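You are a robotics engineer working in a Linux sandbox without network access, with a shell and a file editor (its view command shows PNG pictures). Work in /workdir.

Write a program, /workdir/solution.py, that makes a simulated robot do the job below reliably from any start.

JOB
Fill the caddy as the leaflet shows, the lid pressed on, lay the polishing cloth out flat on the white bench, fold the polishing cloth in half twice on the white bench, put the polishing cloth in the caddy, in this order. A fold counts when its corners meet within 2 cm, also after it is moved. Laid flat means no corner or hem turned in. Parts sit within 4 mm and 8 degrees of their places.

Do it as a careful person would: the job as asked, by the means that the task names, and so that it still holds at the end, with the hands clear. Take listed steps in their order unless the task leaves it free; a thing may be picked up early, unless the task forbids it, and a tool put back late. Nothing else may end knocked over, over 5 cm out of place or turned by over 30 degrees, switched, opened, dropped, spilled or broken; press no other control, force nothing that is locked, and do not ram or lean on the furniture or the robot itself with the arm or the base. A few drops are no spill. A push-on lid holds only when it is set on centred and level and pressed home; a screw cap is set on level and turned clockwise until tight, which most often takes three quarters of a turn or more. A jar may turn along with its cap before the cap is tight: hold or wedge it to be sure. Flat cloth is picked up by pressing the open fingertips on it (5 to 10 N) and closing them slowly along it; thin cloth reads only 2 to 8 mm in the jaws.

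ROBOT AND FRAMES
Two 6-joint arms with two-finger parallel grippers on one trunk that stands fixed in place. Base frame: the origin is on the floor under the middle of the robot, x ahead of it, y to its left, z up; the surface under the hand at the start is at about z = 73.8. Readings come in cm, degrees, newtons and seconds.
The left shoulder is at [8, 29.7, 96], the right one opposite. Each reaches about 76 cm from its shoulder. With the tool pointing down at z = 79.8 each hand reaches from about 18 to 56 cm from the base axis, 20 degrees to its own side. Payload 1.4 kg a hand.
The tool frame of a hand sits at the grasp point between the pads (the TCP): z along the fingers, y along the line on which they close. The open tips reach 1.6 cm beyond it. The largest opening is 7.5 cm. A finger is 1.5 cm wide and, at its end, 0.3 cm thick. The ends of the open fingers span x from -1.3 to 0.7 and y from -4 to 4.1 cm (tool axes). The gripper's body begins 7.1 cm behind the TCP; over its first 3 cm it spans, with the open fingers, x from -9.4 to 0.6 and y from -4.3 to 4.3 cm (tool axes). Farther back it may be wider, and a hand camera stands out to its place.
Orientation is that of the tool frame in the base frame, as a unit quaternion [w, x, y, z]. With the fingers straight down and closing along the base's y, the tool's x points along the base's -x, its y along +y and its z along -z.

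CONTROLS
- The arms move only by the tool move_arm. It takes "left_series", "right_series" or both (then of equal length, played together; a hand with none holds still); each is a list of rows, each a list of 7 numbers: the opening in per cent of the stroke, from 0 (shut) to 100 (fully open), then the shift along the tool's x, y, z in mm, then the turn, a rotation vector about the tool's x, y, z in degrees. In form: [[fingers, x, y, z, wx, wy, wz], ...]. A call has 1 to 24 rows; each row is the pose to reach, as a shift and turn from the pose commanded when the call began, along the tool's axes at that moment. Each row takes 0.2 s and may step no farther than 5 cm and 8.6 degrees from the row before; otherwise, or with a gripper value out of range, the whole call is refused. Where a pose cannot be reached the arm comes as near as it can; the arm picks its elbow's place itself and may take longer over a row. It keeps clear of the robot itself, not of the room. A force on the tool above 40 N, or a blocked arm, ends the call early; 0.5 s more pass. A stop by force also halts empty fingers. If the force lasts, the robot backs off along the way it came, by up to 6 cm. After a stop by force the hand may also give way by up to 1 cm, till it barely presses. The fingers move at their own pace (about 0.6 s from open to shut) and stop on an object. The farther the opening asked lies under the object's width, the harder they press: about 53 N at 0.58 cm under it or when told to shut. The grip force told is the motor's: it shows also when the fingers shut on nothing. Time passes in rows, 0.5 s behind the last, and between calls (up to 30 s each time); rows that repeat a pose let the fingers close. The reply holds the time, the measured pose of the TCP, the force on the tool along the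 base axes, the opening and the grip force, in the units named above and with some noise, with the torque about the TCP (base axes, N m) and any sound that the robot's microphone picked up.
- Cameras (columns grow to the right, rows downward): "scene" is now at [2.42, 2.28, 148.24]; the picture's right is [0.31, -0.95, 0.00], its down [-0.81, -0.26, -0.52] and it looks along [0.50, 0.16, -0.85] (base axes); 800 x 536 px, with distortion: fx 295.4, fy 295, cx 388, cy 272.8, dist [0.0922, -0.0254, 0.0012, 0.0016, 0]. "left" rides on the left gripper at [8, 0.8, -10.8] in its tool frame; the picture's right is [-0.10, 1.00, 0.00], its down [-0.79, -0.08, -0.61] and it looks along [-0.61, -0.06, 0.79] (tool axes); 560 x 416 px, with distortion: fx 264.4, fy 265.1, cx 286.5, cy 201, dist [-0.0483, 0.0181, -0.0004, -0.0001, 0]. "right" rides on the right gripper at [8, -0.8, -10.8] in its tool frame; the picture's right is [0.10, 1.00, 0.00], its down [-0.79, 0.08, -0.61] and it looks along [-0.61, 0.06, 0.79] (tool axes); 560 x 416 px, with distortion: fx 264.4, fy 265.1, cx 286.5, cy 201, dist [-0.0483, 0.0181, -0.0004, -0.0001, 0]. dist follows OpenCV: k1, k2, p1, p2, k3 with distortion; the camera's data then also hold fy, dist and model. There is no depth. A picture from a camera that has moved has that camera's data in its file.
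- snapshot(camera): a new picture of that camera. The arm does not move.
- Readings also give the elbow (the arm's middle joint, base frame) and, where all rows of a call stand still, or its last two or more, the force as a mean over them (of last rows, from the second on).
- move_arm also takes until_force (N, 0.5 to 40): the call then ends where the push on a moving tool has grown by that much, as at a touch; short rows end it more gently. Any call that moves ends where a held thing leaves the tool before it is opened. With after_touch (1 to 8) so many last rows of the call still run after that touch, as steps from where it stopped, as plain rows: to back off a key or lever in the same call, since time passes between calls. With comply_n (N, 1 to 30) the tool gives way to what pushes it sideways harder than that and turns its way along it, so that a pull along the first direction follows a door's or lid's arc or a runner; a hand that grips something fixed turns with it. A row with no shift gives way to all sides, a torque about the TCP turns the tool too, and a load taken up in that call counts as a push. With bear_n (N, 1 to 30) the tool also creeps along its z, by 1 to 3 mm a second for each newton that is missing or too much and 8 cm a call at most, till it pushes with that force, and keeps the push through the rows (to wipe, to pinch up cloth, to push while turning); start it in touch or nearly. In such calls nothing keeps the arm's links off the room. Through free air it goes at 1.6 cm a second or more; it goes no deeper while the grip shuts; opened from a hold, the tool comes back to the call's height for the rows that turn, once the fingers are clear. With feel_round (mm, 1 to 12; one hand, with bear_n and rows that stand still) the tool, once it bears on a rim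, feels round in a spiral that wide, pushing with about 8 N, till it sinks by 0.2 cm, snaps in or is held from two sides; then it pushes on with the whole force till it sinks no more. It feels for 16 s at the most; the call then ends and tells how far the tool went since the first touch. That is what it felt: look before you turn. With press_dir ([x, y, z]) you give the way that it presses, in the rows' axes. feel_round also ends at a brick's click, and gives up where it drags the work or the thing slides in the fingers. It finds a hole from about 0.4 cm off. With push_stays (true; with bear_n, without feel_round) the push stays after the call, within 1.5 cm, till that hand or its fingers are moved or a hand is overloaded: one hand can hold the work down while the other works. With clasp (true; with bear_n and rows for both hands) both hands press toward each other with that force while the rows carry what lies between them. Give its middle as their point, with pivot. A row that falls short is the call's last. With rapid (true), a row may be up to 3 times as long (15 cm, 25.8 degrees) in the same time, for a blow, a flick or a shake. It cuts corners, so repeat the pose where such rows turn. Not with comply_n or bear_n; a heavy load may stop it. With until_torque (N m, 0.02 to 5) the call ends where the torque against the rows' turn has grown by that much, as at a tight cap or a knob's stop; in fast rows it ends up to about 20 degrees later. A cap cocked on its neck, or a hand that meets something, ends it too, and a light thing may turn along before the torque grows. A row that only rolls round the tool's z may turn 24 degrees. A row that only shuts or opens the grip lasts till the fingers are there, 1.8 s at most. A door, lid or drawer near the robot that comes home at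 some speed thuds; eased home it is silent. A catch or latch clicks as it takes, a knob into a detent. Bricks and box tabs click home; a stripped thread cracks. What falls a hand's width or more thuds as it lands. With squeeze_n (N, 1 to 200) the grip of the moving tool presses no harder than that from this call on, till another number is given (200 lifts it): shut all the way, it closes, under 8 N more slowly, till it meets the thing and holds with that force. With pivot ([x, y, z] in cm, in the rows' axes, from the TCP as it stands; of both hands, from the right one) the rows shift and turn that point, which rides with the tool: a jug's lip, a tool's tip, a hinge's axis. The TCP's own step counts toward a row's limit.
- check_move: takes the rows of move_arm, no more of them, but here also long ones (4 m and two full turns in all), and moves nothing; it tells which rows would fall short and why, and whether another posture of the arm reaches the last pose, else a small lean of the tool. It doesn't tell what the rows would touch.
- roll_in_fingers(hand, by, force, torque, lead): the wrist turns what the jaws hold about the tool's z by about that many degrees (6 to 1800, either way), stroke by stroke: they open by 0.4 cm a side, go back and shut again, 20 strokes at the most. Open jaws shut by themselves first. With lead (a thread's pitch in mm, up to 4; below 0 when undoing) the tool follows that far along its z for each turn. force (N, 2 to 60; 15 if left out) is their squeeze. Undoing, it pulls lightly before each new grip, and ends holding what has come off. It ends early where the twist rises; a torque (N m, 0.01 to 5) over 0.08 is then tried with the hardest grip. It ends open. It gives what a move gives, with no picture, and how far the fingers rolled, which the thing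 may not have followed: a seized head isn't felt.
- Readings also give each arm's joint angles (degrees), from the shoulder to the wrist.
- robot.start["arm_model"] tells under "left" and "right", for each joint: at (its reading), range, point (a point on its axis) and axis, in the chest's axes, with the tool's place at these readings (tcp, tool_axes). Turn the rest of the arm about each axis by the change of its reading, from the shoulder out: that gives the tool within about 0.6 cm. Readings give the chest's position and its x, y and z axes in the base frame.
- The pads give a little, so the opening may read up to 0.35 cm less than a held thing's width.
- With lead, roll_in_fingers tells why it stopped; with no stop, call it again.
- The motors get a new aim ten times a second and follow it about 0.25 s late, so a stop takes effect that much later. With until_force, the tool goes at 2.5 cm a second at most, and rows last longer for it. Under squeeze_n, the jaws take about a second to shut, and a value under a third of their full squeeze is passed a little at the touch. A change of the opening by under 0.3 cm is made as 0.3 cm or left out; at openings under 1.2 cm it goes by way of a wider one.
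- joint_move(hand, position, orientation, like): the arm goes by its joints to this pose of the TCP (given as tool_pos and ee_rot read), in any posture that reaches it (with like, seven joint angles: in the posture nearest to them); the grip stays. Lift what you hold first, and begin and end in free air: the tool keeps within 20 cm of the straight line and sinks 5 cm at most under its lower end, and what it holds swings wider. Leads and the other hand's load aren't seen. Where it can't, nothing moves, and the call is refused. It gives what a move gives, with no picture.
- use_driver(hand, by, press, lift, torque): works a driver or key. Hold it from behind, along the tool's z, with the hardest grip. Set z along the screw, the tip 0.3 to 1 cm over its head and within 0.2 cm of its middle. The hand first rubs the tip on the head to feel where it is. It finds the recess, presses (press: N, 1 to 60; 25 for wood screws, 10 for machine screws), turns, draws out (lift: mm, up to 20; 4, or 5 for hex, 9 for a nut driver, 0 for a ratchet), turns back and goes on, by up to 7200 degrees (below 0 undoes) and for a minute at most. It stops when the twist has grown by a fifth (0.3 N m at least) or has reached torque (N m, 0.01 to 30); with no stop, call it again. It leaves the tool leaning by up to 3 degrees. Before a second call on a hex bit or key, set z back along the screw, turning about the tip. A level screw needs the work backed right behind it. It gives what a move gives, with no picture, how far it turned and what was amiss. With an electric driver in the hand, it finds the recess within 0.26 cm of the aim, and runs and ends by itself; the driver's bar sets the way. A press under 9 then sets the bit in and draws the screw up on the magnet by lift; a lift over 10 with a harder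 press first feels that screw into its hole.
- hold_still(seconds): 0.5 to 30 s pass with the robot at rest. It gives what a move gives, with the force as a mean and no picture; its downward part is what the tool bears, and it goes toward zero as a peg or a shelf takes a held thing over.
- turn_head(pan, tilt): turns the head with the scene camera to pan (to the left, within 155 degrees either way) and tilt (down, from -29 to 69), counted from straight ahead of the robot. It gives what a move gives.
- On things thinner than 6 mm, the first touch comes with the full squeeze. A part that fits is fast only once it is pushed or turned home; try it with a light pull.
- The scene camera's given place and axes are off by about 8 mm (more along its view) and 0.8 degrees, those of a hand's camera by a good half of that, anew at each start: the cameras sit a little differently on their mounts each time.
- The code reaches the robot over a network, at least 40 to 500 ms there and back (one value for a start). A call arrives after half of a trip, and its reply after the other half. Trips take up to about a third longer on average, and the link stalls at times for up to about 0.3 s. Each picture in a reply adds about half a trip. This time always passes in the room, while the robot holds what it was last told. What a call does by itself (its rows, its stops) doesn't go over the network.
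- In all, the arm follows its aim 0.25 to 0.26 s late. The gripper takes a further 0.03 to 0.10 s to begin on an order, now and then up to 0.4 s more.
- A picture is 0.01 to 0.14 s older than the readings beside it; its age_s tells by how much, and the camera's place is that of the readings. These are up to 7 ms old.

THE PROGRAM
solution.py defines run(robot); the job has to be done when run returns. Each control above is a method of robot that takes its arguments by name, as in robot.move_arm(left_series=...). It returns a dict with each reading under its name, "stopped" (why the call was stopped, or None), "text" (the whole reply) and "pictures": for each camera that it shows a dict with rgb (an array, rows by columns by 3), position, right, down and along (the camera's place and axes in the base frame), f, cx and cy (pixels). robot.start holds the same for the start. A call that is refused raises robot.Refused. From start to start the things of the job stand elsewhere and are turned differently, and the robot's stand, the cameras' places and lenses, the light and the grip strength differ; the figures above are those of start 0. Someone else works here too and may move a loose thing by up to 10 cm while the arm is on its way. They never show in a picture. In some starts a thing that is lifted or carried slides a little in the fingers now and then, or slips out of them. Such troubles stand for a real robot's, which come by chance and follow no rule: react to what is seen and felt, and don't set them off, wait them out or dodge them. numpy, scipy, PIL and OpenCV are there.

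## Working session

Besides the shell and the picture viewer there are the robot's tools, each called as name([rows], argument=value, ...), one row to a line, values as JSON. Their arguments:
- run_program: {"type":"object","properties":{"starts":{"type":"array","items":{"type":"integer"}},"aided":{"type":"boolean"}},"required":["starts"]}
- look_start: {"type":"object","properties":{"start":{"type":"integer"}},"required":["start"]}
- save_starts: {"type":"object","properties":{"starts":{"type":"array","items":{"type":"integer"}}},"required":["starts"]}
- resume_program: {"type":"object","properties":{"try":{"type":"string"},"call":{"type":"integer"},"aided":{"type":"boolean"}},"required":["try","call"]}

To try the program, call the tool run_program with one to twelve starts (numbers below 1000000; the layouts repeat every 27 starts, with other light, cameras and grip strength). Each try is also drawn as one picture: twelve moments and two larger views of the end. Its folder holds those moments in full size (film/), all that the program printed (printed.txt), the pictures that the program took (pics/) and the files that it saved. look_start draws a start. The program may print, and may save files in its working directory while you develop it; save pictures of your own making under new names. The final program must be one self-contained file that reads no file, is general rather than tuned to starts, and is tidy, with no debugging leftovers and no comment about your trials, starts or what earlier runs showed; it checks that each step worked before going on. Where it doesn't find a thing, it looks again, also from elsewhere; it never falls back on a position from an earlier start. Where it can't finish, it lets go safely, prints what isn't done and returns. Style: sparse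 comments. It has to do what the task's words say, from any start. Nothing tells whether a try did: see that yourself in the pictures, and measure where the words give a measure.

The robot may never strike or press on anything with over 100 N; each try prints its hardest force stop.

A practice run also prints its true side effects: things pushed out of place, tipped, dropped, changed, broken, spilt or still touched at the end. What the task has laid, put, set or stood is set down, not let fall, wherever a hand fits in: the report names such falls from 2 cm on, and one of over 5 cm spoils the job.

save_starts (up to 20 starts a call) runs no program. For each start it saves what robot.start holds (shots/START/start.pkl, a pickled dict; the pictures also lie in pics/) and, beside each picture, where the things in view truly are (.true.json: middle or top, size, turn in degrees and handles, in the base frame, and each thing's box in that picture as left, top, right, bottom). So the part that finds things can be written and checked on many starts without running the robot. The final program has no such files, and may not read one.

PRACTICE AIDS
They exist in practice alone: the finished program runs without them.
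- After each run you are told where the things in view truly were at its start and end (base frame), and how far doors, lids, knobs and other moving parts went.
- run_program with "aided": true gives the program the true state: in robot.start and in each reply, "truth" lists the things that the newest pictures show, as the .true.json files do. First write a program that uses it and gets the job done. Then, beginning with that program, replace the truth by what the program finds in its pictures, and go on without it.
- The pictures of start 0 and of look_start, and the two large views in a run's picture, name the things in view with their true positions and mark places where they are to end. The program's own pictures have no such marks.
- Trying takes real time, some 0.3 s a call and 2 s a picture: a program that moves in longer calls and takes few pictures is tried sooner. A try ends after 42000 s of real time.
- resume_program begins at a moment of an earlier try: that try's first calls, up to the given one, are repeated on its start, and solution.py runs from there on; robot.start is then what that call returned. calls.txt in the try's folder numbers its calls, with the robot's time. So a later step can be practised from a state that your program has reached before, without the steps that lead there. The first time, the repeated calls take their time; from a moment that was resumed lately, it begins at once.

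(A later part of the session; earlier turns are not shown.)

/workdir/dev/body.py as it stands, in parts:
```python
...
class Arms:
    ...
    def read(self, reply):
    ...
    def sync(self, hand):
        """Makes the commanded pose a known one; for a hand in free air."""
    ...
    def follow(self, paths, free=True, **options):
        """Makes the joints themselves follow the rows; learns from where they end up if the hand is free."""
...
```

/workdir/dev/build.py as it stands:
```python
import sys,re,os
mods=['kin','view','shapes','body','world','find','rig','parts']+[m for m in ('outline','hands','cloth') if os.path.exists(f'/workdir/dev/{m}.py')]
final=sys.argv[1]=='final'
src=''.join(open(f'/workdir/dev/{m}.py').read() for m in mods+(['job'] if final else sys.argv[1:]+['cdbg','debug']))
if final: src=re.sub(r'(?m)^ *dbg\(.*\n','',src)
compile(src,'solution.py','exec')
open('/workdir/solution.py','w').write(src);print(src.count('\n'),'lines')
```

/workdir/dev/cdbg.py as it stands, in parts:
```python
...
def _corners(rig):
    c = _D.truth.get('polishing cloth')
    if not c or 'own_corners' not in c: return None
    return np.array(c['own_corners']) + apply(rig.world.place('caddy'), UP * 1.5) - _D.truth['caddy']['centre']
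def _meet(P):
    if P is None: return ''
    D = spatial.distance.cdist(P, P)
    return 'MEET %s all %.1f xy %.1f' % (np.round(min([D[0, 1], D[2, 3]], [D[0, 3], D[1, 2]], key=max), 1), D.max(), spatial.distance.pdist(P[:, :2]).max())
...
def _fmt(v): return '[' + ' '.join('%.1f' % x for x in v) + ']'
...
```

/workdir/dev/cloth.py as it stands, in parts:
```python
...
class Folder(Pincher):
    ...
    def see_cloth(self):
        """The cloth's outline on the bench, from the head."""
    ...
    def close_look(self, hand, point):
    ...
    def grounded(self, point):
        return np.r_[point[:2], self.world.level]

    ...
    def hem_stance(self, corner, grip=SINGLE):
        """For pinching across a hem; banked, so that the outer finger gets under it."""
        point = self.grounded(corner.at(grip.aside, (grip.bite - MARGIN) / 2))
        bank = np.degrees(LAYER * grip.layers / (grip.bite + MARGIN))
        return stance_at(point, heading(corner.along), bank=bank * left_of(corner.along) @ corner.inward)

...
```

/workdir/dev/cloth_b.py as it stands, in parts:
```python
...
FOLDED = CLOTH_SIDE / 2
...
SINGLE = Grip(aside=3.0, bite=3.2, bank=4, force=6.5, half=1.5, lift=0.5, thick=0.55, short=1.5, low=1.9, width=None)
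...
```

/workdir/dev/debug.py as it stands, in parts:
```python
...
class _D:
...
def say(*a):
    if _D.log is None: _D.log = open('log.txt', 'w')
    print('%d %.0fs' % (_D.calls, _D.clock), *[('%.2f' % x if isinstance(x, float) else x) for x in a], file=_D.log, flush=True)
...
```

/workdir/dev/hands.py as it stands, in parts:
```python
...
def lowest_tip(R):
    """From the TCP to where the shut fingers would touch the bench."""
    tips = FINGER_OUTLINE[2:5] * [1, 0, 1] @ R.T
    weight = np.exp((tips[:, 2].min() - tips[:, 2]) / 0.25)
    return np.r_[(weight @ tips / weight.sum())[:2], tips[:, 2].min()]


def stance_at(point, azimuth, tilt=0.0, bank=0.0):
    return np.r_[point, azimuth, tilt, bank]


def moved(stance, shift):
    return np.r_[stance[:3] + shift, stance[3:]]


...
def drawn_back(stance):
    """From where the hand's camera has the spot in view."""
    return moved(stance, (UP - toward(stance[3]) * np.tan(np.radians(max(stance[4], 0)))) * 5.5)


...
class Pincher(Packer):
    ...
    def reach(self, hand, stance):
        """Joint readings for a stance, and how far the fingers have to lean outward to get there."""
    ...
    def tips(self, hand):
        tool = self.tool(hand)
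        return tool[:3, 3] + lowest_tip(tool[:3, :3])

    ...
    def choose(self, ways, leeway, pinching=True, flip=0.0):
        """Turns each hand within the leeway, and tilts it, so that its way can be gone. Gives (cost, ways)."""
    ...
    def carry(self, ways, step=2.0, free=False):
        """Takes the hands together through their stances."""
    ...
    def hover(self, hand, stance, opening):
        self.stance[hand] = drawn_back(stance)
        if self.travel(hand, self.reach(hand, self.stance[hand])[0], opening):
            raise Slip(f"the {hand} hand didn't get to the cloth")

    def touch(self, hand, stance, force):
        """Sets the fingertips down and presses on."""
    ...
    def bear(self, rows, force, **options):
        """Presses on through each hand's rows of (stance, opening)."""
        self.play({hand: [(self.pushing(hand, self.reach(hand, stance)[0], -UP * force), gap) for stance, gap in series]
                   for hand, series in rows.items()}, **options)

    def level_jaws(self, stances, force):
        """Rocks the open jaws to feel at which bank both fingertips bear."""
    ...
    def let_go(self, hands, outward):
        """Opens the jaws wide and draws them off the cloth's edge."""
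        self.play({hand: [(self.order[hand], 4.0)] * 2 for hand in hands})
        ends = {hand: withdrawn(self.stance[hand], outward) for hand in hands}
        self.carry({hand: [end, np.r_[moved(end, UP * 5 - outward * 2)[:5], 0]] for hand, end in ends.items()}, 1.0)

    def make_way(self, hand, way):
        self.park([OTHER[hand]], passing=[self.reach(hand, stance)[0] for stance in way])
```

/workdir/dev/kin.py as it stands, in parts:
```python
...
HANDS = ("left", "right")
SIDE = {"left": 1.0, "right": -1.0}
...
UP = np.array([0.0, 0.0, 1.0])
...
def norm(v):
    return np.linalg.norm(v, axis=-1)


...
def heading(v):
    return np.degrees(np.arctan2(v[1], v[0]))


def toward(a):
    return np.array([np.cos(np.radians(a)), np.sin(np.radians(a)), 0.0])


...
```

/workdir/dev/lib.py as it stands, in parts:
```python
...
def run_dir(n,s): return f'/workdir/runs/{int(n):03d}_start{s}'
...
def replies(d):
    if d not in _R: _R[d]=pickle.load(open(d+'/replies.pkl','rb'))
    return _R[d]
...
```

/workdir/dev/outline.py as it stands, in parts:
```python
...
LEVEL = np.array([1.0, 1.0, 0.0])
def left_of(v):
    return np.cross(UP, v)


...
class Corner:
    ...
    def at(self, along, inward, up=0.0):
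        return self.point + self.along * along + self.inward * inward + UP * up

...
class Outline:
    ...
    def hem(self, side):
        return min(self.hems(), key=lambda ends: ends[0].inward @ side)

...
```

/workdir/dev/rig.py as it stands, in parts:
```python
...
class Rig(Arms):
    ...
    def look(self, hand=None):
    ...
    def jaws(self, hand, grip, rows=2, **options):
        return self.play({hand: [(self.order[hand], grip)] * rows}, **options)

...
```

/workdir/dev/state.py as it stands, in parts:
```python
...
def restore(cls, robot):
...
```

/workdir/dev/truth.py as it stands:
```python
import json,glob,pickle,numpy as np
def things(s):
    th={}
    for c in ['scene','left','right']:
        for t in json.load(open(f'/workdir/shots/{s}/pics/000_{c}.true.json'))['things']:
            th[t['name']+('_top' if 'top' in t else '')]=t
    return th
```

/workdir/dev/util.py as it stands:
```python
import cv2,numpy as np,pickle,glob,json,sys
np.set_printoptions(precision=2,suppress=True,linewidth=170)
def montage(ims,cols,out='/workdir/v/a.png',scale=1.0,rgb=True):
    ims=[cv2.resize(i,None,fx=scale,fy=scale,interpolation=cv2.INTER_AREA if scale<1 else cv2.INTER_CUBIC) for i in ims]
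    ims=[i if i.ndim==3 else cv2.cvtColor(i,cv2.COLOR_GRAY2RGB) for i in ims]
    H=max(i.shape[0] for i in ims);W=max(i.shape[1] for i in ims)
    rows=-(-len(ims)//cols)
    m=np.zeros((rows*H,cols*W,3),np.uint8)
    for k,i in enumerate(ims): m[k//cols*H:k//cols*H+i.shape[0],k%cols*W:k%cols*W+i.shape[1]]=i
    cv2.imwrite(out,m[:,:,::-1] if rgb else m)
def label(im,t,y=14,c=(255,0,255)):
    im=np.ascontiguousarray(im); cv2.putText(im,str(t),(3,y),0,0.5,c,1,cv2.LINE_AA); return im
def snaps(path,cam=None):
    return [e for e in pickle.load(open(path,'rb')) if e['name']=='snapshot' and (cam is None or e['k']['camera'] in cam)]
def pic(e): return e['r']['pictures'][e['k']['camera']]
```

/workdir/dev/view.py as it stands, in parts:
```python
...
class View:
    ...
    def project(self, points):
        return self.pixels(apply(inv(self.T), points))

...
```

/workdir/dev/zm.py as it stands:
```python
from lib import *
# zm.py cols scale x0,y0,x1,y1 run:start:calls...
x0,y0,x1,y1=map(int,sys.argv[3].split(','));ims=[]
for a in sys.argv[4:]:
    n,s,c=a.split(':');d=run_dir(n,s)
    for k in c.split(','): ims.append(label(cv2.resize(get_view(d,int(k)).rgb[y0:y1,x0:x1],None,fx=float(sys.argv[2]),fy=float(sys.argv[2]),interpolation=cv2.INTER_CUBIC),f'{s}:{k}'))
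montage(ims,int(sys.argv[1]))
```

```bash
cd /workdir/dev; ./ll
```

```text
3 444s CLOTH 0 area 0.99 flaw 0.37 [-0.3 -0.5  0.  -0.4] 1.10 0.30 open 0.97 [0.8 0.1 0.3 1.6] 
3 444s   lay 8.10 l [ 7 24]>[19 28] roll -73>-72 tilt 0 bank 0 lean 0 r [ 6 48]>[19 51] roll 42>59 tilt 12 bank 0 lean 0
6 457s   corner [-0.3  0.4] seen-true [-0.2  0.4  0. ]
7 457s   corner [-0.  -0.4] seen-true [-0.  -0.2 -0.2]
20 475s   pinch l 1.4/0 0.28 [-91.   0.   4.] r 1.4/1 0.20 [89. 12. -3.] -0.1 1.2
22 477s   DOWN l z 8.0 0.28 1[-1.4 -1.1  8. ] 
23 477s   DOWN r z 8.0 0.20 2[-1.6  0.9  9.4] 
26 488s   lay -4.94 l [-1 28]>[12 28] roll -55>-68 tilt 12 bank 40 lean 0 r [-1 51]>[12 51] roll 39>54 tilt 0 bank -50 lean 0
31 505s   corner [-0.6 -1.6] seen-true [ 0.2  0.2 -0.3]
32 505s   corner [ 1.3 -3.4] seen-true [-0.1 -0.2 -0.1]
34 508s   corner [0.1 0.2] seen-true [ 0.2  0.5 -0.4]
35 508s   corner [-0.2 -0.2] seen-true [-0.3 -0.4 -0.1]
38 511s   DOWN l z 2.0 0.28 0[-2.8 -1.8  0.4] 1[-0.9 -0.5  1.1] MEET [2.4 1.7] all 28.9 xy 28.9
39 511s   DOWN r z 1.9 0.20 2[-2.2 -1.4  1.7] 3[-2.7 -1.5  0.1] MEET [2.4 1.7] all 28.9 xy 28.9
42 516s   DOWN l z 8.9 3.96 0[-2.6  0.2  0.2] 1[-1.1  0.4  0.5] MEET [1.5 1.3] all 30.1 xy 30.1
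43 516s   DOWN r z 9.0 4.00 2[-3.8  0.5  0.5] 3[-2.6 -0.   0.1] MEET [1.5 1.3] all 30.1 xy 30.1
46 524s CLOTH 1 area 0.51 flaw 0.53 [ 0.4  0.2 -0.4  0.4] 0.80 0.40 open 0.51 [0.2 0.5 0.5 0.1] MEET [1.5 1.3] all 30.1 xy 30.1
46 524s   lay inf
46 524s   lay 10.01 l [14 30]>[10 37] roll -37>38 tilt 12 bank 0 lean 0 r [19 49]>[28 41] roll -32>30 tilt 24 bank 0 lean 4
62 588s CLOTH 1 area 0.50 flaw 0.49 [ 0.5  0.2  0.4 -0.6] 0.70 0.40 open 0.51 [0.2 0.4 0.5 0.1] MEET [1.5 1.3] all 30.1 xy 30.1
62 588s   lay 9.94 l [10 29]>[19 35] roll -96>-63 tilt 35 bank 0 lean 0 r [ 5 37]>[19 44] roll 3>52 tilt 46 bank 0 lean 0
62 588s   lay 9.79 l [11 36]>[10 38] roll -10>10 tilt 24 bank 0 lean 0 r [28 44]>[28 41] roll -7>7 tilt 24 bank 0 lean 1
65 628s   corner [ 1.  -0.1] seen-true [-12.9  -1.3  -0.3]
66 628s   corner [ 1.2 -0.7] seen-true [ 1.1 -0.4 -0.1]
79 648s   pinch l 2.2/6 0.32 [-119.   35.    6.] r 1.6/1 0.30 [61. 46. -5.] -1.1 1.8
81 650s   DOWN l z 8.1 0.32 0[ 8.9 -0.5  9.4] 1[10.9 -1.3  9.5] MEET [2.2 1.4] all 23.9 xy 22.1
82 650s   DOWN r z 8.0 0.30 0[-0.5 -0.6  9.4] 1[-2.5 -1.4  9.5] MEET [2.2 1.4] all 23.9 xy 22.1
87 662s   lay -4.41 l [-1 36]>[12 36] roll -41>-57 tilt 46 bank 40 lean 0 r [-1 44]>[12 44] roll 44>58 tilt 46 bank -50 lean 0
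92 678s   corner [ 3.5 -2.2] seen-true [-6.5  0.4 -1.3]
93 678s   corner [-1.  -2.2] seen-true [ 0.2 -0.4 -0.1]
95 681s   corner [-4.6 -0.7] seen-true [-11.1  -0.4  -1.2]
96 681s   corner [-0.2 -0.1] seen-true [ 0.1 -0.4 -0. ]
99 686s   DOWN l z 2.4 0.26 0[ 9.2 -0.5  2.1] 3[ 7.9 -2.   1.1] MEET [2.2 1.8] all 3.6 xy 3.5
100 686s   DOWN r z 2.3 0.28 0[-1.4 -1.   2.1] 1[-3.5 -1.4  1.9] 2[-3.4 -1.7  0.1] 3[-0.  -2.3  1.1] MEET [2.2 1.8] all 3.6 xy 3.5
103 690s   DOWN l z 8.9 3.96 0[10.2  0.5  1.3] 3[ 8.4 -0.1  0.6] MEET [2.1 0.5] all 3.4 xy 3.4
104 690s   DOWN r z 9.0 3.98 0[-1.6 -0.1  1.3] 1[-2.9 -0.3  0.4] 2[-3.   0.1  0.1] 3[ 0.3 -0.6  0.6] MEET [2.1 0.5] all 3.4 xy 3.4
107 698s CLOTH 2 area 0.27 flaw 1.21 [ 0.2  0.8 -0.1  1.6] 1.00 0.20 open 0.27 [1.3 0.4 0.1 0.6] MEET [2.1 0.5] all 3.4 xy 3.4
107 698s   lay 0.02 r [10 43]>[17 77] roll 46>6 tilt 0 bank -50 lean 0
109 706s   corner [-0.2 -0.5] seen-true [-0.2 -0.2 -0.3]
117 717s   ! {'stopped': 'stopped in row 1 (right hand): the held thing left the tool; the commanded pose is now the measur
120 721s   pinch r 2.5/3 0.42 [ 94.   0. -10.] 2.5
124 725s   DOWN r z 7.0 0.44 0[-2.9 -0.3  9.5] 1[-4.  -0.5  9.8] 2[-4.3 -5.3  0.1] 3[-0.5 -0.4  6.2] MEET [1.1 8.8] all 10.8 xy 6.3
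128 732s SLIP a layer of the cloth stayed behind
130 735s CLOTH 2 area 0.27 flaw 0.85 [-0.2  0.9 -0.   1.1] 1.10 0.50 open 0.27 [1.2 0.9 0.1 0.3] MEET [3.4 1.2] all 4.3 xy 4.2
130 735s   lay 0.02 r [ 9 44]>[17 77] roll 42>6 tilt 0 bank -50 lean 0
132 744s   corner [ 0.1 -1.1] seen-true [-0.1 -0.1 -0.8]
142 756s   pinch r 3.0/2 1.30 [ 90.   0. -10.] 1.8
146 760s   corner [ 0.5 -1.5] seen-true [ 0.1 -0.2 -0.7]
154 771s   ! {'stopped': 'stopped in row 1 (right hand): the held thing left the tool; the commanded pose is now the measur
157 776s   pinch r 2.7/2 0.56 [ 90.   0. -10.] 2.3
161 779s   DOWN r z 7.0 0.56 0[-2.2 -2.1  8.1] 1[-3.5 -0.8 10.1] 2[-3.  -2.8  5.9] 3[ 0.  -0.3  6.3] MEET [2.7 3.9] all 5.2 xy 3.9
169 798s   DOWN r z 22.3 0.52 0[ 2.  -3.2 23. ] 1[ 2.2 -4.3 24.3] 3[ 0.1 -0.7 21.6] MEET [ 1.7 22.6] all 24.2 xy 7.8
172 806s   DOWN r z 2.6 0.52 0[ 2.2 -2.3  1.7] 1[ 3.3 -3.4  2.2] 2[-20.2  -2.5   0.1] 3[-0.3 -0.2  2. ] MEET [ 1.6 20.1] all 23.6 xy 23.5
175 811s   DOWN r z 9.4 4.02 0[ 1.7 -2.8  0.7] 1[ 1.6 -4.2  0.9] 2[-22.   -2.    0.1] 3[-1.8  0.3  0.7] MEET [ 1.4 20.3] all 23.7 xy 23.7
177 815s END MEET [ 1.4 20.3] all 23.7 xy 23.7
```

```bash
cd /workdir/dev; cat > e21.py <<'EOF'

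def pic(rig, hand, tag):
    v = rig.look(hand); c = v.project(rig.tips(hand)).astype(int); im = cv2.resize(v.rgb[c[1] - 50:c[1] + 45, c[0] - 55:c[0] + 55, ::-1], None, fx=2, fy=2, interpolation=cv2.INTER_CUBIC)
    im = np.ascontiguousarray(im[:, ::SIDE[hand]]); cv2.putText(im, '%s %.2f' % (tag, rig.gap(hand)), (60, 15), 0, 0.5, (255, 0, 0), 1); cv2.imwrite('m%03d.jpg' % _D.calls, im)
def trial(rig, hand, corner, aside, bite, h, force, squeeze, gaps, tilt=30, width=None):
    def st(gap, up=0):
        b = np.arcsin(h / max(gap, 1.0)); p = corner.at(aside, bite - gap / 2 * np.cos(b) + 0.75 * up); p[2] = base[2] + up
        return stance_at(p, base[3], tilt, (np.degrees(b)) * np.sign(left_of(toward(base[3])) @ corner.inward) + off)
    base = rig.hem_stance(corner); off = 0; opening = bite + 1.0
    rig.hover(hand, st(opening), opening)
    corner = rig.close_look(hand, corner.point).corner(corner, width) or corner
    rig.touch(hand, st(opening), force); off = rig.level_jaws({hand: st(opening)}, force)[hand][5] - st(opening)[5]
    for gap in gaps:
        for _ in range(3):
            rig.bear({hand: [(st(gap), gap)] * 2}, force, squeeze_n=squeeze)
            if not rig.state['stopped']: break
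        pic(rig, hand, 'g')
    rig.stance[hand] = st(gap); rig.carry({hand: [st(gap, 0.5)]}); rig.jaws(hand, 0); pic(rig, hand, 'shut')
    rig.carry({hand: [st(gap, 3)]}); pic(rig, hand, 'up'); rig.sync(hand)
    P = _corners(rig); A = np.array([corner.along, corner.inward, UP]); t = rig.tips(hand)
    say('T', hand, aside, bite, h, '%.1f' % off, '%.2f' % rig.gap(hand), *[_fmt(A @ (p - t)) for p in P if norm(p - t) < 9])
    rig.carry({hand: [st(gap, 1)]}); rig.let_go([hand], -corner.inward * 0.5)
def run(robot):
    rig = restore(Folder, robot)
    ends = dict(zip(HANDS, sorted(rig.see_cloth().hem(-rig.site[:3, 0]), key=lambda e: -e.point[1])))
    for hand, aside, bite, h, force, squeeze in TRIALS:
        rig.make_way(hand, [rig.hem_stance(ends[hand], SINGLE._replace(aside=aside))])
        trial(rig, hand, ends[hand], aside, bite, h, force, squeeze, np.linspace(bite, 1.2, 5))
TRIALS = [('left', 3, 2.4, 0.1, 7, 8), ('left', 11, 3.2, 0.1, 7, 8), ('right', 3, 4.3, 0.1, 7, 8), ('right', 11, 1.8, 0.1, 7, 8)]
EOF
python build.py state e21
```

```text
2853 lines
```

resume_program(try="070_start62", call=237, aided=true)

```text
start 62: the program ran to its end; ended at 458 s after 12 calls; force stops 0; side effects: wk cloth is still touched; picture: runs/081_start62/film.png
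truly, at the start (base frame, cm): caddy middle [43.3, -35.8, 74.8], turned 95.0 degrees; beeswax tin middle [40.4, -9.2, 75.5], turned -154.0 degrees; round wax brush middle [62.6, -11.0, 78.8], turned -18.0 degrees; small oil flask middle [43.5, -20.6, 77.4], turned 171.0 degrees; cork block middle [62.1, 7.3, 75.7], turned 7.0 degrees; tin lid middle [54.2, 1.4, 73.8], turned 74.0 degrees; polishing cloth middle [45.7, 29.8, 75.3], its own corners [[49.3, 26.7, 73.4], [53.8, 34.4, 76.4], [46.0, 34.9, 74.5], [32.7, 26.7, 73.4]], 24% lying open; white bench top [60.1, -1.3, 73.3], turned -88.0 degrees; caddy top [47.2, -35.4, 73.9], turned 95.0 degrees; brush stand middle [53.6, -14.5, 74.5], turned -88.0 degrees
truly, at the end (base frame, cm): caddy middle [43.3, -35.8, 74.8], turned 95.0 degrees; beeswax tin middle [33.1, -43.9, 76.1], turned 151.0 degrees; round wax brush middle [32.6, -38.7, 79.4], turned -82.0 degrees; small oil flask middle [32.3, -34.3, 78.0], turned -144.0 degrees; cork block middle [31.7, -28.9, 76.3], turned -84.0 degrees; tin lid middle [33.1, -43.9, 78.0], turned 10.0 degrees; polishing cloth middle [45.1, 10.1, 73.5], its own corners [[59.7, 24.7, 74.1], [30.8, 25.0, 73.4], [30.3, -4.3, 73.6], [58.3, -3.8, 74.9]], 97% lying open; white bench top [60.1, -1.3, 73.3], turned -88.0 degrees; caddy top [47.2, -35.4, 73.9], turned 95.0 degrees; brush stand middle [53.6, -14.5, 74.5], turned -88.0 degrees
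TypeError: slice indices must be integers or None or have an __index__ method
a99 real 22s
```

```bash
cd /workdir/dev; ./ll 190 7 1.1 | grep -v '!'
```

```text
3 444s CLOTH 0 area 0.99 flaw 0.37 [-0.3 -0.5  0.  -0.4] 1.10 0.30 open 0.97 [0.8 0.1 0.3 1.6] 
12 457s Traceback (most recent call last):
  File "solution.py", line 2849, in run
    _run(Spy(robot))
    ~~~~^^^^^^^^^^^^
  File "solution.py", line 2719, in run
    trial(rig, hand, ends[hand], aside, bite, h, force, squeeze, np.linspace(bite, 1.2, 5))
    ~~~~~^^^^^^^^^^^^^^^^^^^^^^^^^^^^^^^^^^^^^^^^^^^^^^^^^^^^^^^^^^^^^^^^^^^^^^^^^^^^^^^^^^
  File "solution.py", line 2708, in trial
    pic(rig, hand, 'g')
    ~~~^^^^^^^^^^^^^^^^
  File "solution.py", line 2695, in pic
    im = np.ascontiguousarray(im[:, ::SIDE[hand]]); cv2.putText(im, '%s %.2f' % (tag, rig.gap(hand)), (60, 15), 0, 0.5, (255, 0, 0), 1); cv2.imwrite('m%03d.jpg' % _D.calls, im)
                              ~~^^^^^^^^^^^^^^^^^
TypeError: slice indices must be integers or None or have an __index__ method
```

View /workdir/v/a.png

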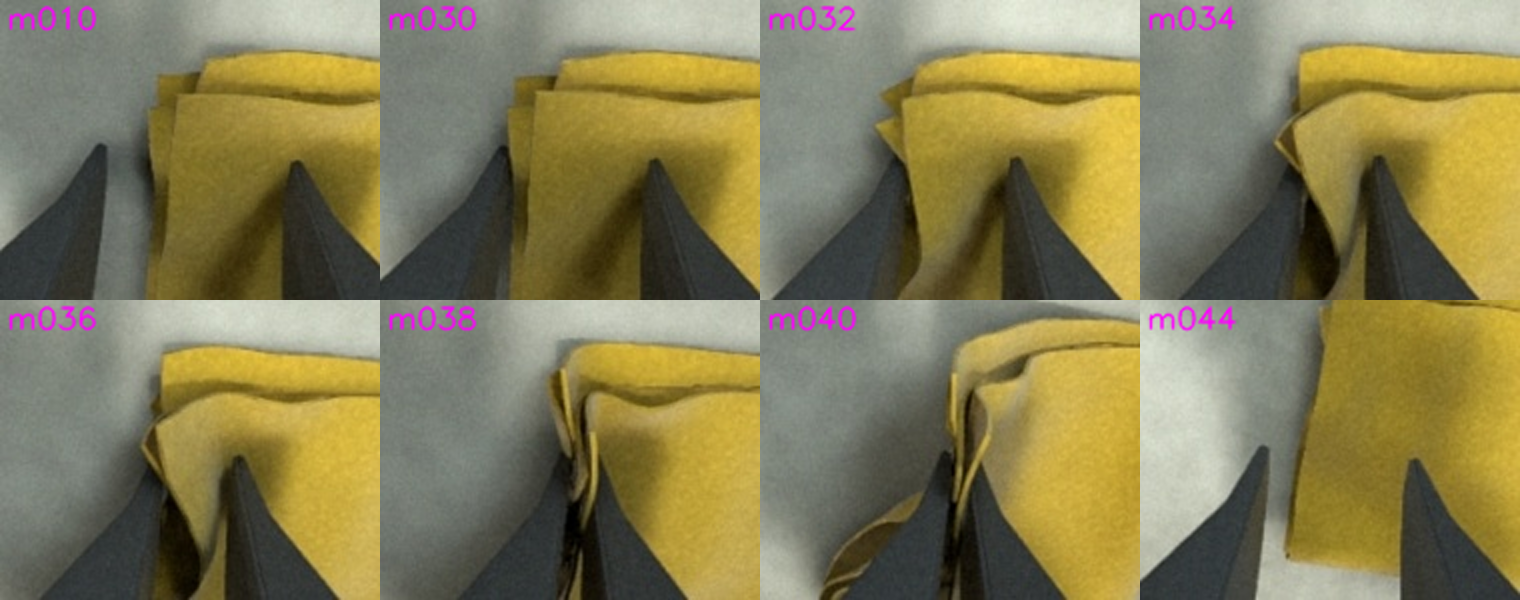

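```bash
cd /workdir/dev; sed -i 's/::SIDE\[hand\]\]/::int(SIDE[hand])]/' e21.py; python build.py state e21; sed -i 's|^n=|rm -f /workdir/v/a.png; n=|' ll
```

```text
2853 lines
```

resume_program(try="070_start62", call=237, aided=true)

```text
start 62: the program ran to its end; ended at 561 s after 109 calls; force stops 0; side effects: none; picture: runs/082_start62/film.png
truly, at the start (base frame, cm): caddy middle [43.3, -35.8, 74.8], turned 95.0 degrees; beeswax tin middle [40.4, -9.2, 75.5], turned -154.0 degrees; round wax brush middle [62.6, -11.0, 78.8], turned -18.0 degrees; small oil flask middle [43.5, -20.6, 77.4], turned 171.0 degrees; cork block middle [62.1, 7.3, 75.7], turned 7.0 degrees; tin lid middle [54.2, 1.4, 73.8], turned 74.0 degrees; polishing cloth middle [45.7, 29.8, 75.3], its own corners [[49.3, 26.7, 73.4], [53.8, 34.4, 76.4], [46.0, 34.9, 74.5], [32.7, 26.7, 73.4]], 24% lying open; white bench top [60.1, -1.3, 73.3], turned -88.0 degrees; caddy top [47.2, -35.4, 73.9], turned 95.0 degrees; brush stand middle [53.6, -14.5, 74.5], turned -88.0 degrees
truly, at the end (base frame, cm): caddy middle [43.3, -35.8, 74.8], turned 95.0 degrees; small oil flask middle [32.3, -34.3, 78.0], turned -144.0 degrees; cork block middle [31.7, -28.9, 76.3], turned -84.0 degrees; polishing cloth middle [45.0, 10.4, 73.6], its own corners [[59.8, 24.7, 74.1], [30.9, 24.5, 73.4], [29.8, -2.4, 73.4], [57.5, -3.9, 74.9]], 92% lying open; white bench top [60.1, -1.3, 73.3], turned -88.0 degrees; brush stand middle [53.6, -14.5, 74.5], turned -88.0 degrees
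a99 real 235s
```

```bash
cd /workdir/dev; ./ll 190 7 1.1 | grep -v '!'
```

```text
3 444s CLOTH 0 area 0.99 flaw 0.37 [-0.3 -0.5  0.  -0.4] 1.10 0.30 open 0.97 [0.8 0.1 0.3 1.6] 
27 469s T left 3 2.40 0.10 -0.3 0.18 [-2.7 -2.0 0.4]
52 493s T left 11 3.20 0.10 -0.3 0.22
81 531s T right 3 4.30 0.10 1.2 0.24 [-2.4 -0.9 -0.3]
106 556s T right 11 1.80 0.10 1.6 0.24
```

View /workdir/v/a.png

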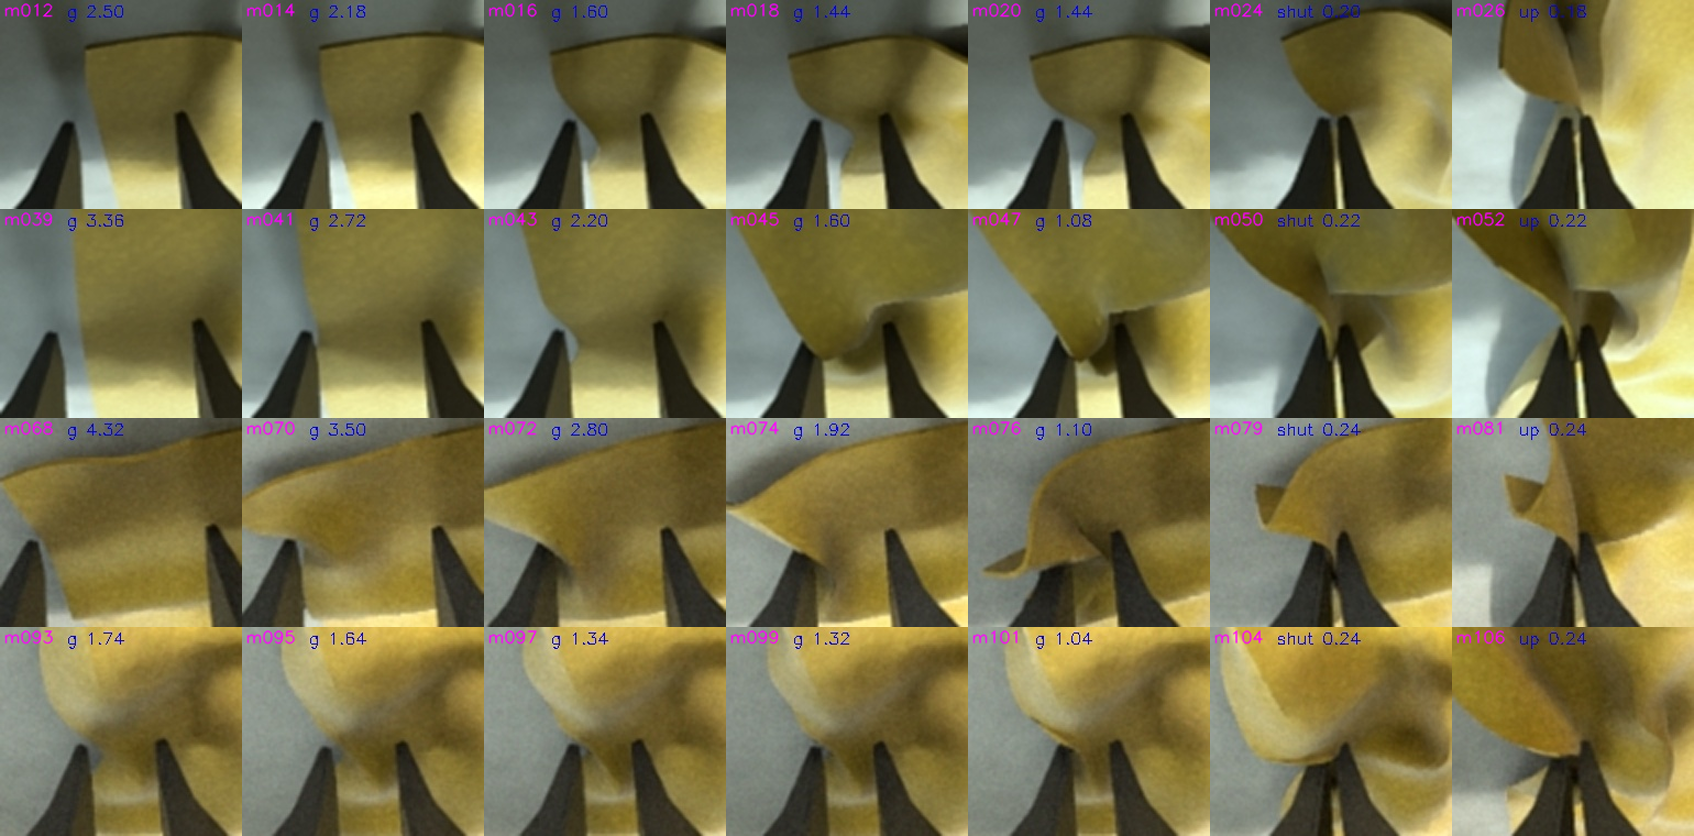

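```bash
cd /workdir/dev; cat > tr.py <<'EOF'
from lib import *
np.set_printoptions(precision=1,suppress=True,linewidth=200)
n,s,c=sys.argv[1].split(':');R=replies(run_dir(n,s))
for k in map(int,c.split(',')):
    r=R[k][2];t=r['truth'];t=t['things'] if isinstance(t,dict) else t
    P=np.array([x for x in t if x['name']=='polishing cloth'][0]['own_corners'])
    T=r['view']['tools'];print(k,*P[:,:2],'|',*[(T[h][:3,3]+lowest_tip(T[h][:3,:3]))[:2] for h in HANDS])
EOF
python tr.py 80:62:7,22,31,34,38,42; python tr.py 72:62:7,22,29,32,36,40; python zm.py 6 1.3 170,60,400,260 80:62:22,31,34,38,42,6,23,32,35,39,43,7
```

```text
7 [59.7 24.7] [30.8 25. ] [30.3 -4.3] [58.3 -3.8] | [32.  21.8] [31.9 -3. ]
22 [59.5 24.8] [38.7 23.3] [40.1 -3. ] [58.2 -3.8] | [40.8 21.8] [39.6 -1.6]
31 [33.9 22. ] [46.1 19.6] [47.  -6.7] [33.2 -6.9] | [48.3 18.2] [48.7 -5. ]
34 [33.8 22. ] [39.6 20.2] [38.5 -5.6] [33.2 -6.9] | [41.6 18.9] [40.7 -4.3]
38 [33.7 22. ] [34.9 20. ] [33.3 -6.4] [33.2 -6.9] | [36.5 18.7] [35.1 -4.7]
42 [33.7 22. ] [33.9 20.5] [33.3 -8.1] [32.9 -6.9] | [34.6 19. ] [33.3 -4.8]
7 [59.7 24.7] [30.8 25. ] [30.3 -4.3] [58.3 -3.8] | [32.1 21.8] [32.  -2.9]
22 [58.9 24.8] [39.4 24.6] [39.4 -3.8] [57.5 -3.8] | [40.7 21.8] [39.6 -1.6]
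29 [31.  20.1] [47.9 20.9] [49.1 -6.8] [32.6 -8.7] | [48.3 18.2] [48.6 -5. ]
32 [31.  20.1] [38.3 19.9] [39.8 -7.9] [32.6 -8.7] | [38.9 17.2] [40. -6.]
36 [30.9 20. ] [33.3 19.5] [33.6 -8.1] [32.5 -8.7] | [33.8 16.8] [34.3 -6.5]
40 [30.9 20.1] [31.7 19.8] [32.7 -9.3] [32.  -8.8] | [31.9 17.2] [32.4 -6.9]
```

View /workdir/v/a.png

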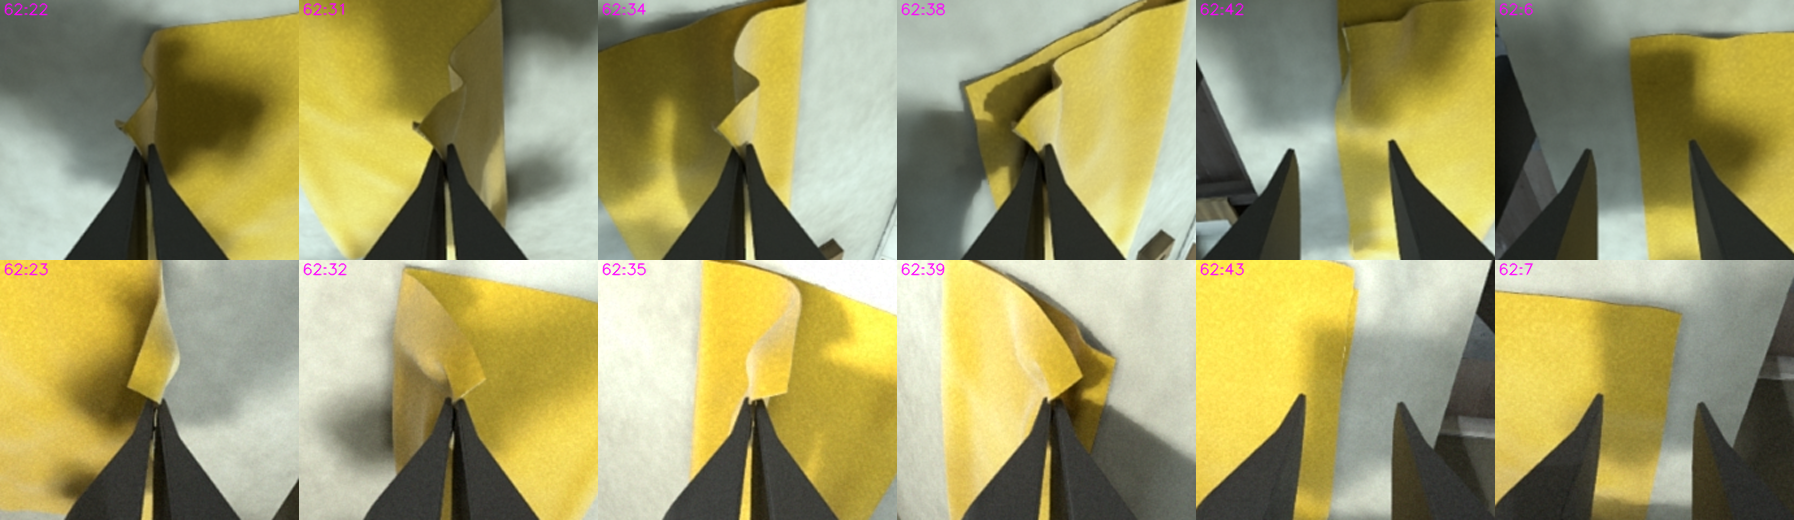

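```bash
cd /workdir/dev; cat > e22.py <<'EOF'

def tell(rig, hand, corner, tag):
    v = rig.look(hand); cv2.imwrite('m%03d.jpg' % _D.calls, v.rgb[60:260, 170:400, ::-1]); P = _corners(rig); A = np.array([corner.along, corner.inward, UP])
    say('T', tag, '%.2f' % rig.gap(hand), 'tip', _fmt(A @ (rig.tips(hand) - rig.grounded(corner.point))), *[_fmt(A @ (p - rig.grounded(corner.point))) for p in P if norm((p - corner.point) * LEVEL) < 12], _meet(P))
def trial(rig, hand, corner, width, first, wide, narrow, inside, bank):
    def outer(x, z, gap):
        b = np.radians(bank); p = corner.at(first + wide / 2, x + gap / 2 * np.cos(b)); p[2] = base[2] + z + gap / 2 * np.sin(b)
        return stance_at(p, base[3], 0, bank * np.sign(left_of(toward(base[3])) @ corner.inward))
    def arch(): return stance_at(rig.grounded(corner.at(first + wide / 2, inside)), az)
    az = heading(corner.inward); az = rig.choose({hand: [arch()]}, 1)[1][hand][0, 3]
    base = rig.choose({hand: [rig.hem_stance(corner)]}, 1)[1][hand][0]
    rig.hover(hand, arch(), wide)
    corner = rig.close_look(hand, corner.point).corner(corner, width)
    rig.touch(hand, arch(), 6); tell(rig, hand, corner, 'touch'); s = rig.level_jaws({hand: arch()}, 6)[hand]
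    rig.bear({hand: [(s, g) for g in np.r_[np.linspace(wide, narrow, 4), narrow]]}, 6, squeeze_n=12); tell(rig, hand, corner, 'arch')
    rig.carry({hand: [drawn_back(s)]}); tell(rig, hand, corner, 'free')
    rig.hover(hand, outer(-1, 0.3, 4), 4); tell(rig, hand, corner, 'side')
    rig.carry({hand: [outer(-1, 2, 4), outer(-1, 0.4, 4)]}, 1, True); rig.carry({hand: [outer(2, 0.4, 4)]}, 1); tell(rig, hand, corner, 'in')
    rig.follow({hand: [(rig.reach(hand, outer(2, z, g))[0], g) for z, g in ((0.6, 3), (0.9, 2), (1.2, 1), (1.3, 0), (1.3, 0))]}, False, squeeze_n=8); rig.jaws(hand, 0)
    rig.stance[hand] = outer(2, 1.3, 0); rig.carry({hand: [outer(3, 5, 0)]}, 1); tell(rig, hand, corner, 'up')
    rig.carry({hand: [outer(1, 2, 0)]}, 1.0); rig.let_go([hand], -corner.inward); tell(rig, hand, corner, 'off')
def run(robot):
    rig = restore(Folder, robot); sides = rig.sides
    outline = rig.see_cloth()
    trial(rig, 'right', max(outline.hem(sides[0]), key=lambda end: end.point @ sides[1]), FOLDED, 2.2, 7.4, 5.0, 2.0, 40)
EOF
python build.py state e22
```

```text
2849 lines
```

resume_program(try="072_start62", call=351, aided=true)

```text
start 62: the program ran to its end; ended at 737 s after 28 calls; force stops 0; side effects: none; picture: runs/083_start62/film.png
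truly, at the start (base frame, cm): caddy middle [43.3, -35.8, 74.8], turned 95.0 degrees; beeswax tin middle [40.4, -9.2, 75.5], turned -154.0 degrees; round wax brush middle [62.6, -11.0, 78.8], turned -18.0 degrees; small oil flask middle [43.5, -20.6, 77.4], turned 171.0 degrees; cork block middle [62.1, 7.3, 75.7], turned 7.0 degrees; tin lid middle [54.2, 1.4, 73.8], turned 74.0 degrees; polishing cloth middle [45.7, 29.8, 75.3], its own corners [[49.3, 26.7, 73.4], [53.8, 34.4, 76.4], [46.0, 34.9, 74.5], [32.7, 26.7, 73.4]], 24% lying open; white bench top [60.1, -1.3, 73.3], turned -88.0 degrees; caddy top [47.2, -35.4, 73.9], turned 95.0 degrees; brush stand middle [53.6, -14.5, 74.5], turned -88.0 degrees
truly, at the end (base frame, cm): caddy middle [43.3, -35.8, 74.8], turned 95.0 degrees; round wax brush middle [32.6, -38.7, 79.4], turned -82.0 degrees; cork block middle [31.7, -28.9, 76.3], turned -84.0 degrees; tin lid middle [33.1, -43.9, 78.0], turned 10.0 degrees; polishing cloth middle [39.6, 6.9, 73.7], its own corners [[33.2, -0.7, 74.3], [33.0, -0.2, 74.6], [32.5, 0.3, 73.4], [32.1, 0.8, 73.9]], 27% lying open; white bench top [60.1, -1.3, 73.3], turned -88.0 degrees; caddy top [47.2, -35.4, 73.9], turned 95.0 degrees; brush stand middle [53.6, -14.5, 74.5], turned -88.0 degrees; leaflet middle [77.6, -17.3, 86.6], turned -88.0 degrees
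G26 real 91s
```

```bash
cd /workdir/dev; ./ll 190 7 1.1 | tail -8
```

```text
3 701s CLOTH 2 area 0.26 flaw 0.60 [ 0.8  0.3  0.2 -0.1] 0.90 0.10 open 0.26 [0.9 1.9 0.1 0.6] MEET [1.3 1.4] all 1.9 xy 1.7
9 711s T touch 7.44 tip [5.8 1.8 0.6] [1.2 -0.3 0.3] [0.8 0.4 0.8] [1.0 -0.2 0.1] [0.1 0.9 0.3] MEET [1.  1.4] all 1.6 xy 1.6
13 716s T arch 5.00 tip [5.8 1.8 0.6] [2.4 -0.4 0.3] [1.9 0.4 0.7] [2.2 -0.3 0.1] [1.4 0.8 0.3] MEET [1.1 1.4] all 1.6 xy 1.6
15 718s T free 4.96 tip [5.8 1.8 5.1] [0.5 -0.3 0.7] [0.3 0.4 0.8] [0.4 0.1 0.1] [-0.5 1.2 0.3] MEET [0.8 1.4] all 1.9 xy 1.9
17 723s T side 4.08 tip [5.9 0.6 7.2] [0.5 -0.3 0.7] [0.3 0.4 0.8] [0.4 0.1 0.1] [-0.5 1.2 0.3] MEET [0.8 1.4] all 1.9 xy 1.9
20 726s T in 4.08 tip [6.4 3.1 1.8] [0.8 0.8 0.7] [0.5 1.5 0.8] [0.6 1.2 0.1] [-0.3 2.2 0.3] MEET [0.7 1.4] all 1.8 xy 1.8
24 731s T up 0.36 tip [5.7 3.0 4.3] [0.6 1.5 3.2] [0.5 1.9 3.4] [0.3 1.5 0.1] [-0.2 2.6 1.7] MEET [0.5 2. ] all 3.3 xy 1.4
28 737s T off 3.96 tip [5.8 -0.8 8.6] [0.6 0.2 1.0] [0.4 0.7 1.3] [-0.1 1.2 0.1] [-0.5 1.7 0.6] MEET [0.6 0.8] all 1.9 xy 1.9
```

View /workdir/v/a.png

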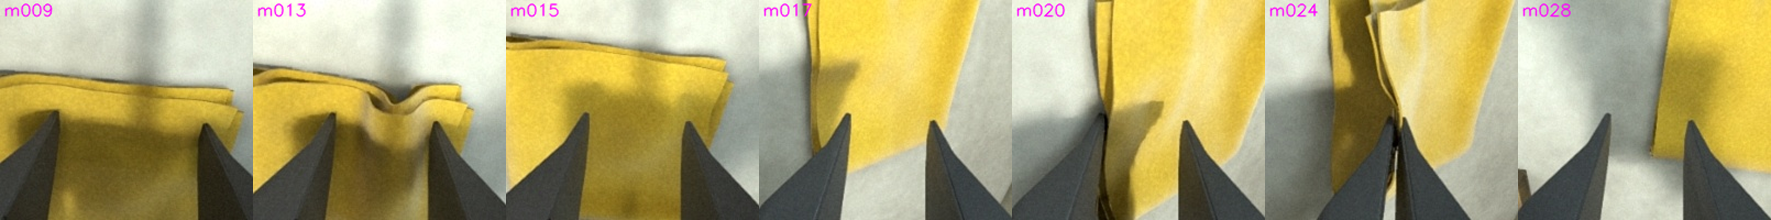

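```bash
cd /workdir/dev; python - <<'EOF'
s=open('e22.py').read()
s=s[:s.index('def trial')]+'''def trial(rig, hand, corner, width, a, b, turn, wide, up):
    def arch(): return stance_at(rig.grounded(corner.at(a, b)), az)
    az = heading(corner.inward * np.cos(np.radians(turn)) + corner.along * np.sin(np.radians(turn))); az = rig.choose({hand: [arch()]}, 1)[1][hand][0, 3]
    rig.hover(hand, arch(), wide)
    corner = rig.close_look(hand, corner.point).corner(corner, width) or corner; tell(rig, hand, corner, 'before')
    rig.touch(hand, arch(), 6); s = rig.level_jaws({hand: arch()}, 6)[hand]
    rig.bear({hand: [(s, g) for g in np.r_[np.linspace(wide, 0, 7), 0]]}, 6, squeeze_n=8); rig.jaws(hand, 0); tell(rig, hand, corner, 'shut')
    rig.carry({hand: [moved(s, UP * up)]}); tell(rig, hand, corner, 'up'); v = rig.look(); c = v.project(rig.tips(hand)).astype(int); cv2.imwrite('m%03d.jpg' % _D.calls, cv2.resize(v.rgb[c[1] - 50:c[1] + 50, c[0] - 57:c[0] + 58, ::-1], None, fx=2, fy=2))
    rig.carry({hand: [moved(s, UP * 0.6)]}); rig.jaws(hand, wide + 1); rig.carry({hand: [drawn_back(s)]}); tell(rig, hand, corner, 'off')
    return corner
def run(robot):
    rig = restore(Folder, robot); sides = rig.sides
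    outline = rig.see_cloth()
    c = max(outline.hem(sides[0]), key=lambda end: end.point @ sides[1])
    c = trial(rig, 'right', c, FOLDED, 4.7, 2.5, 0, 5, 6)
    c = trial(rig, 'right', c, FOLDED, 7.4, 7.0, 0, 5, 14)
'''
open('e23.py','w').write(s)
EOF
python build.py state e23
```

```text
2844 lines
```

resume_program(try="072_start62", call=351, aided=true)

```text
start 62: the program ran to its end; ended at 751 s after 39 calls; force stops 0; side effects: none; picture: runs/084_start62/film.png
truly, at the start (base frame, cm): caddy middle [43.3, -35.8, 74.8], turned 95.0 degrees; beeswax tin middle [40.4, -9.2, 75.5], turned -154.0 degrees; round wax brush middle [62.6, -11.0, 78.8], turned -18.0 degrees; small oil flask middle [43.5, -20.6, 77.4], turned 171.0 degrees; cork block middle [62.1, 7.3, 75.7], turned 7.0 degrees; tin lid middle [54.2, 1.4, 73.8], turned 74.0 degrees; polishing cloth middle [45.7, 29.8, 75.3], its own corners [[49.3, 26.7, 73.4], [53.8, 34.4, 76.4], [46.0, 34.9, 74.5], [32.7, 26.7, 73.4]], 24% lying open; white bench top [60.1, -1.3, 73.3], turned -88.0 degrees; caddy top [47.2, -35.4, 73.9], turned 95.0 degrees; brush stand middle [53.6, -14.5, 74.5], turned -88.0 degrees
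truly, at the end (base frame, cm): caddy middle [43.3, -35.8, 74.8], turned 95.0 degrees; beeswax tin middle [33.1, -43.9, 76.1], turned 151.0 degrees; round wax brush middle [32.6, -38.7, 79.4], turned -82.0 degrees; small oil flask middle [32.3, -34.3, 78.0], turned -144.0 degrees; cork block middle [31.7, -28.9, 76.3], turned -84.0 degrees; tin lid middle [33.1, -43.9, 78.0], turned 10.0 degrees; polishing cloth middle [39.6, 6.6, 74.1], its own corners [[31.9, 3.4, 73.8], [33.9, 0.8, 74.0], [33.3, -1.3, 73.4], [32.4, -0.3, 74.2]], 26% lying open; white bench top [60.1, -1.3, 73.3], turned -88.0 degrees; caddy top [47.2, -35.4, 73.9], turned 95.0 degrees; brush stand middle [53.6, -14.5, 74.5], turned -88.0 degrees; leaflet middle [77.6, -17.3, 86.6], turned -88.0 degrees
G26 real 196s
```

```bash
cd /workdir/dev; ./ll 190 5 1.3 | tail -10
```

```text
3 701s CLOTH 2 area 0.26 flaw 0.60 [ 0.8  0.3  0.2 -0.1] 0.90 0.10 open 0.26 [0.9 1.9 0.1 0.6] MEET [1.3 1.4] all 1.9 xy 1.7
6 707s T before 5.04 tip [5.1 2.5 5.7] [1.3 -0.2 0.9] [0.9 0.4 1.9] [0.9 -0.1 0.1] [0.1 0.9 0.6] MEET [1.3 1.4] all 1.9 xy 1.7
14 723s T shut 1.28 tip [4.6 2.3 0.6] [2.5 -0.3 0.5] [2.4 0.4 0.6] [1.7 -0.2 0.1] [0.8 0.8 0.4] MEET [0.7 1.4] all 2.1 xy 2.1
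16 725s T up 1.26 tip [4.7 2.3 5.6] [1.4 -0.6 0.6] [2.9 0.7 4.0] [0.7 -0.3 0.1] [-0.0 0.7 0.4] MEET [3.9 1.3] all 4.6 xy 2.9
21 729s T off 6.00 tip [4.7 2.3 5.2] [0.5 -0.8 0.4] [1.0 0.9 0.8] [0.7 -0.3 0.1] [-0.1 0.6 0.3] MEET [1.6 1.4] all 1.8 xy 1.7
24 731s T before 5.00 tip [7.7 7.1 5.3] [0.6 -0.3 0.4] [1.2 1.4 0.8] [0.9 0.2 0.1] [0.1 1.2 0.3] MEET [1.6 1.4] all 1.8 xy 1.7
32 743s T shut 1.24 tip [7.7 7.0 0.5] [1.1 0.6 0.9] [2.1 2.0 1.4] [1.1 0.4 0.1] [0.4 1.6 0.5] MEET [1.8 1.4] all 2.3 xy 1.9
34 745s T up 1.18 tip [7.6 6.7 13.5] [0.0 5.0 0.3] [4.2 2.3 7.2] [0.8 0.1 0.1] [-0.0 1.4 1.0] MEET [3.7 8.2] all 8.5 xy 5.0
39 751s T off 5.96 tip [7.6 7.0 4.9] [-0.2 4.9 0.5] [1.6 2.2 0.7] [0.8 0.1 0.1] [-0.0 1.2 0.9] MEET [3.3 1.6] all 4.9 xy 4.9
```

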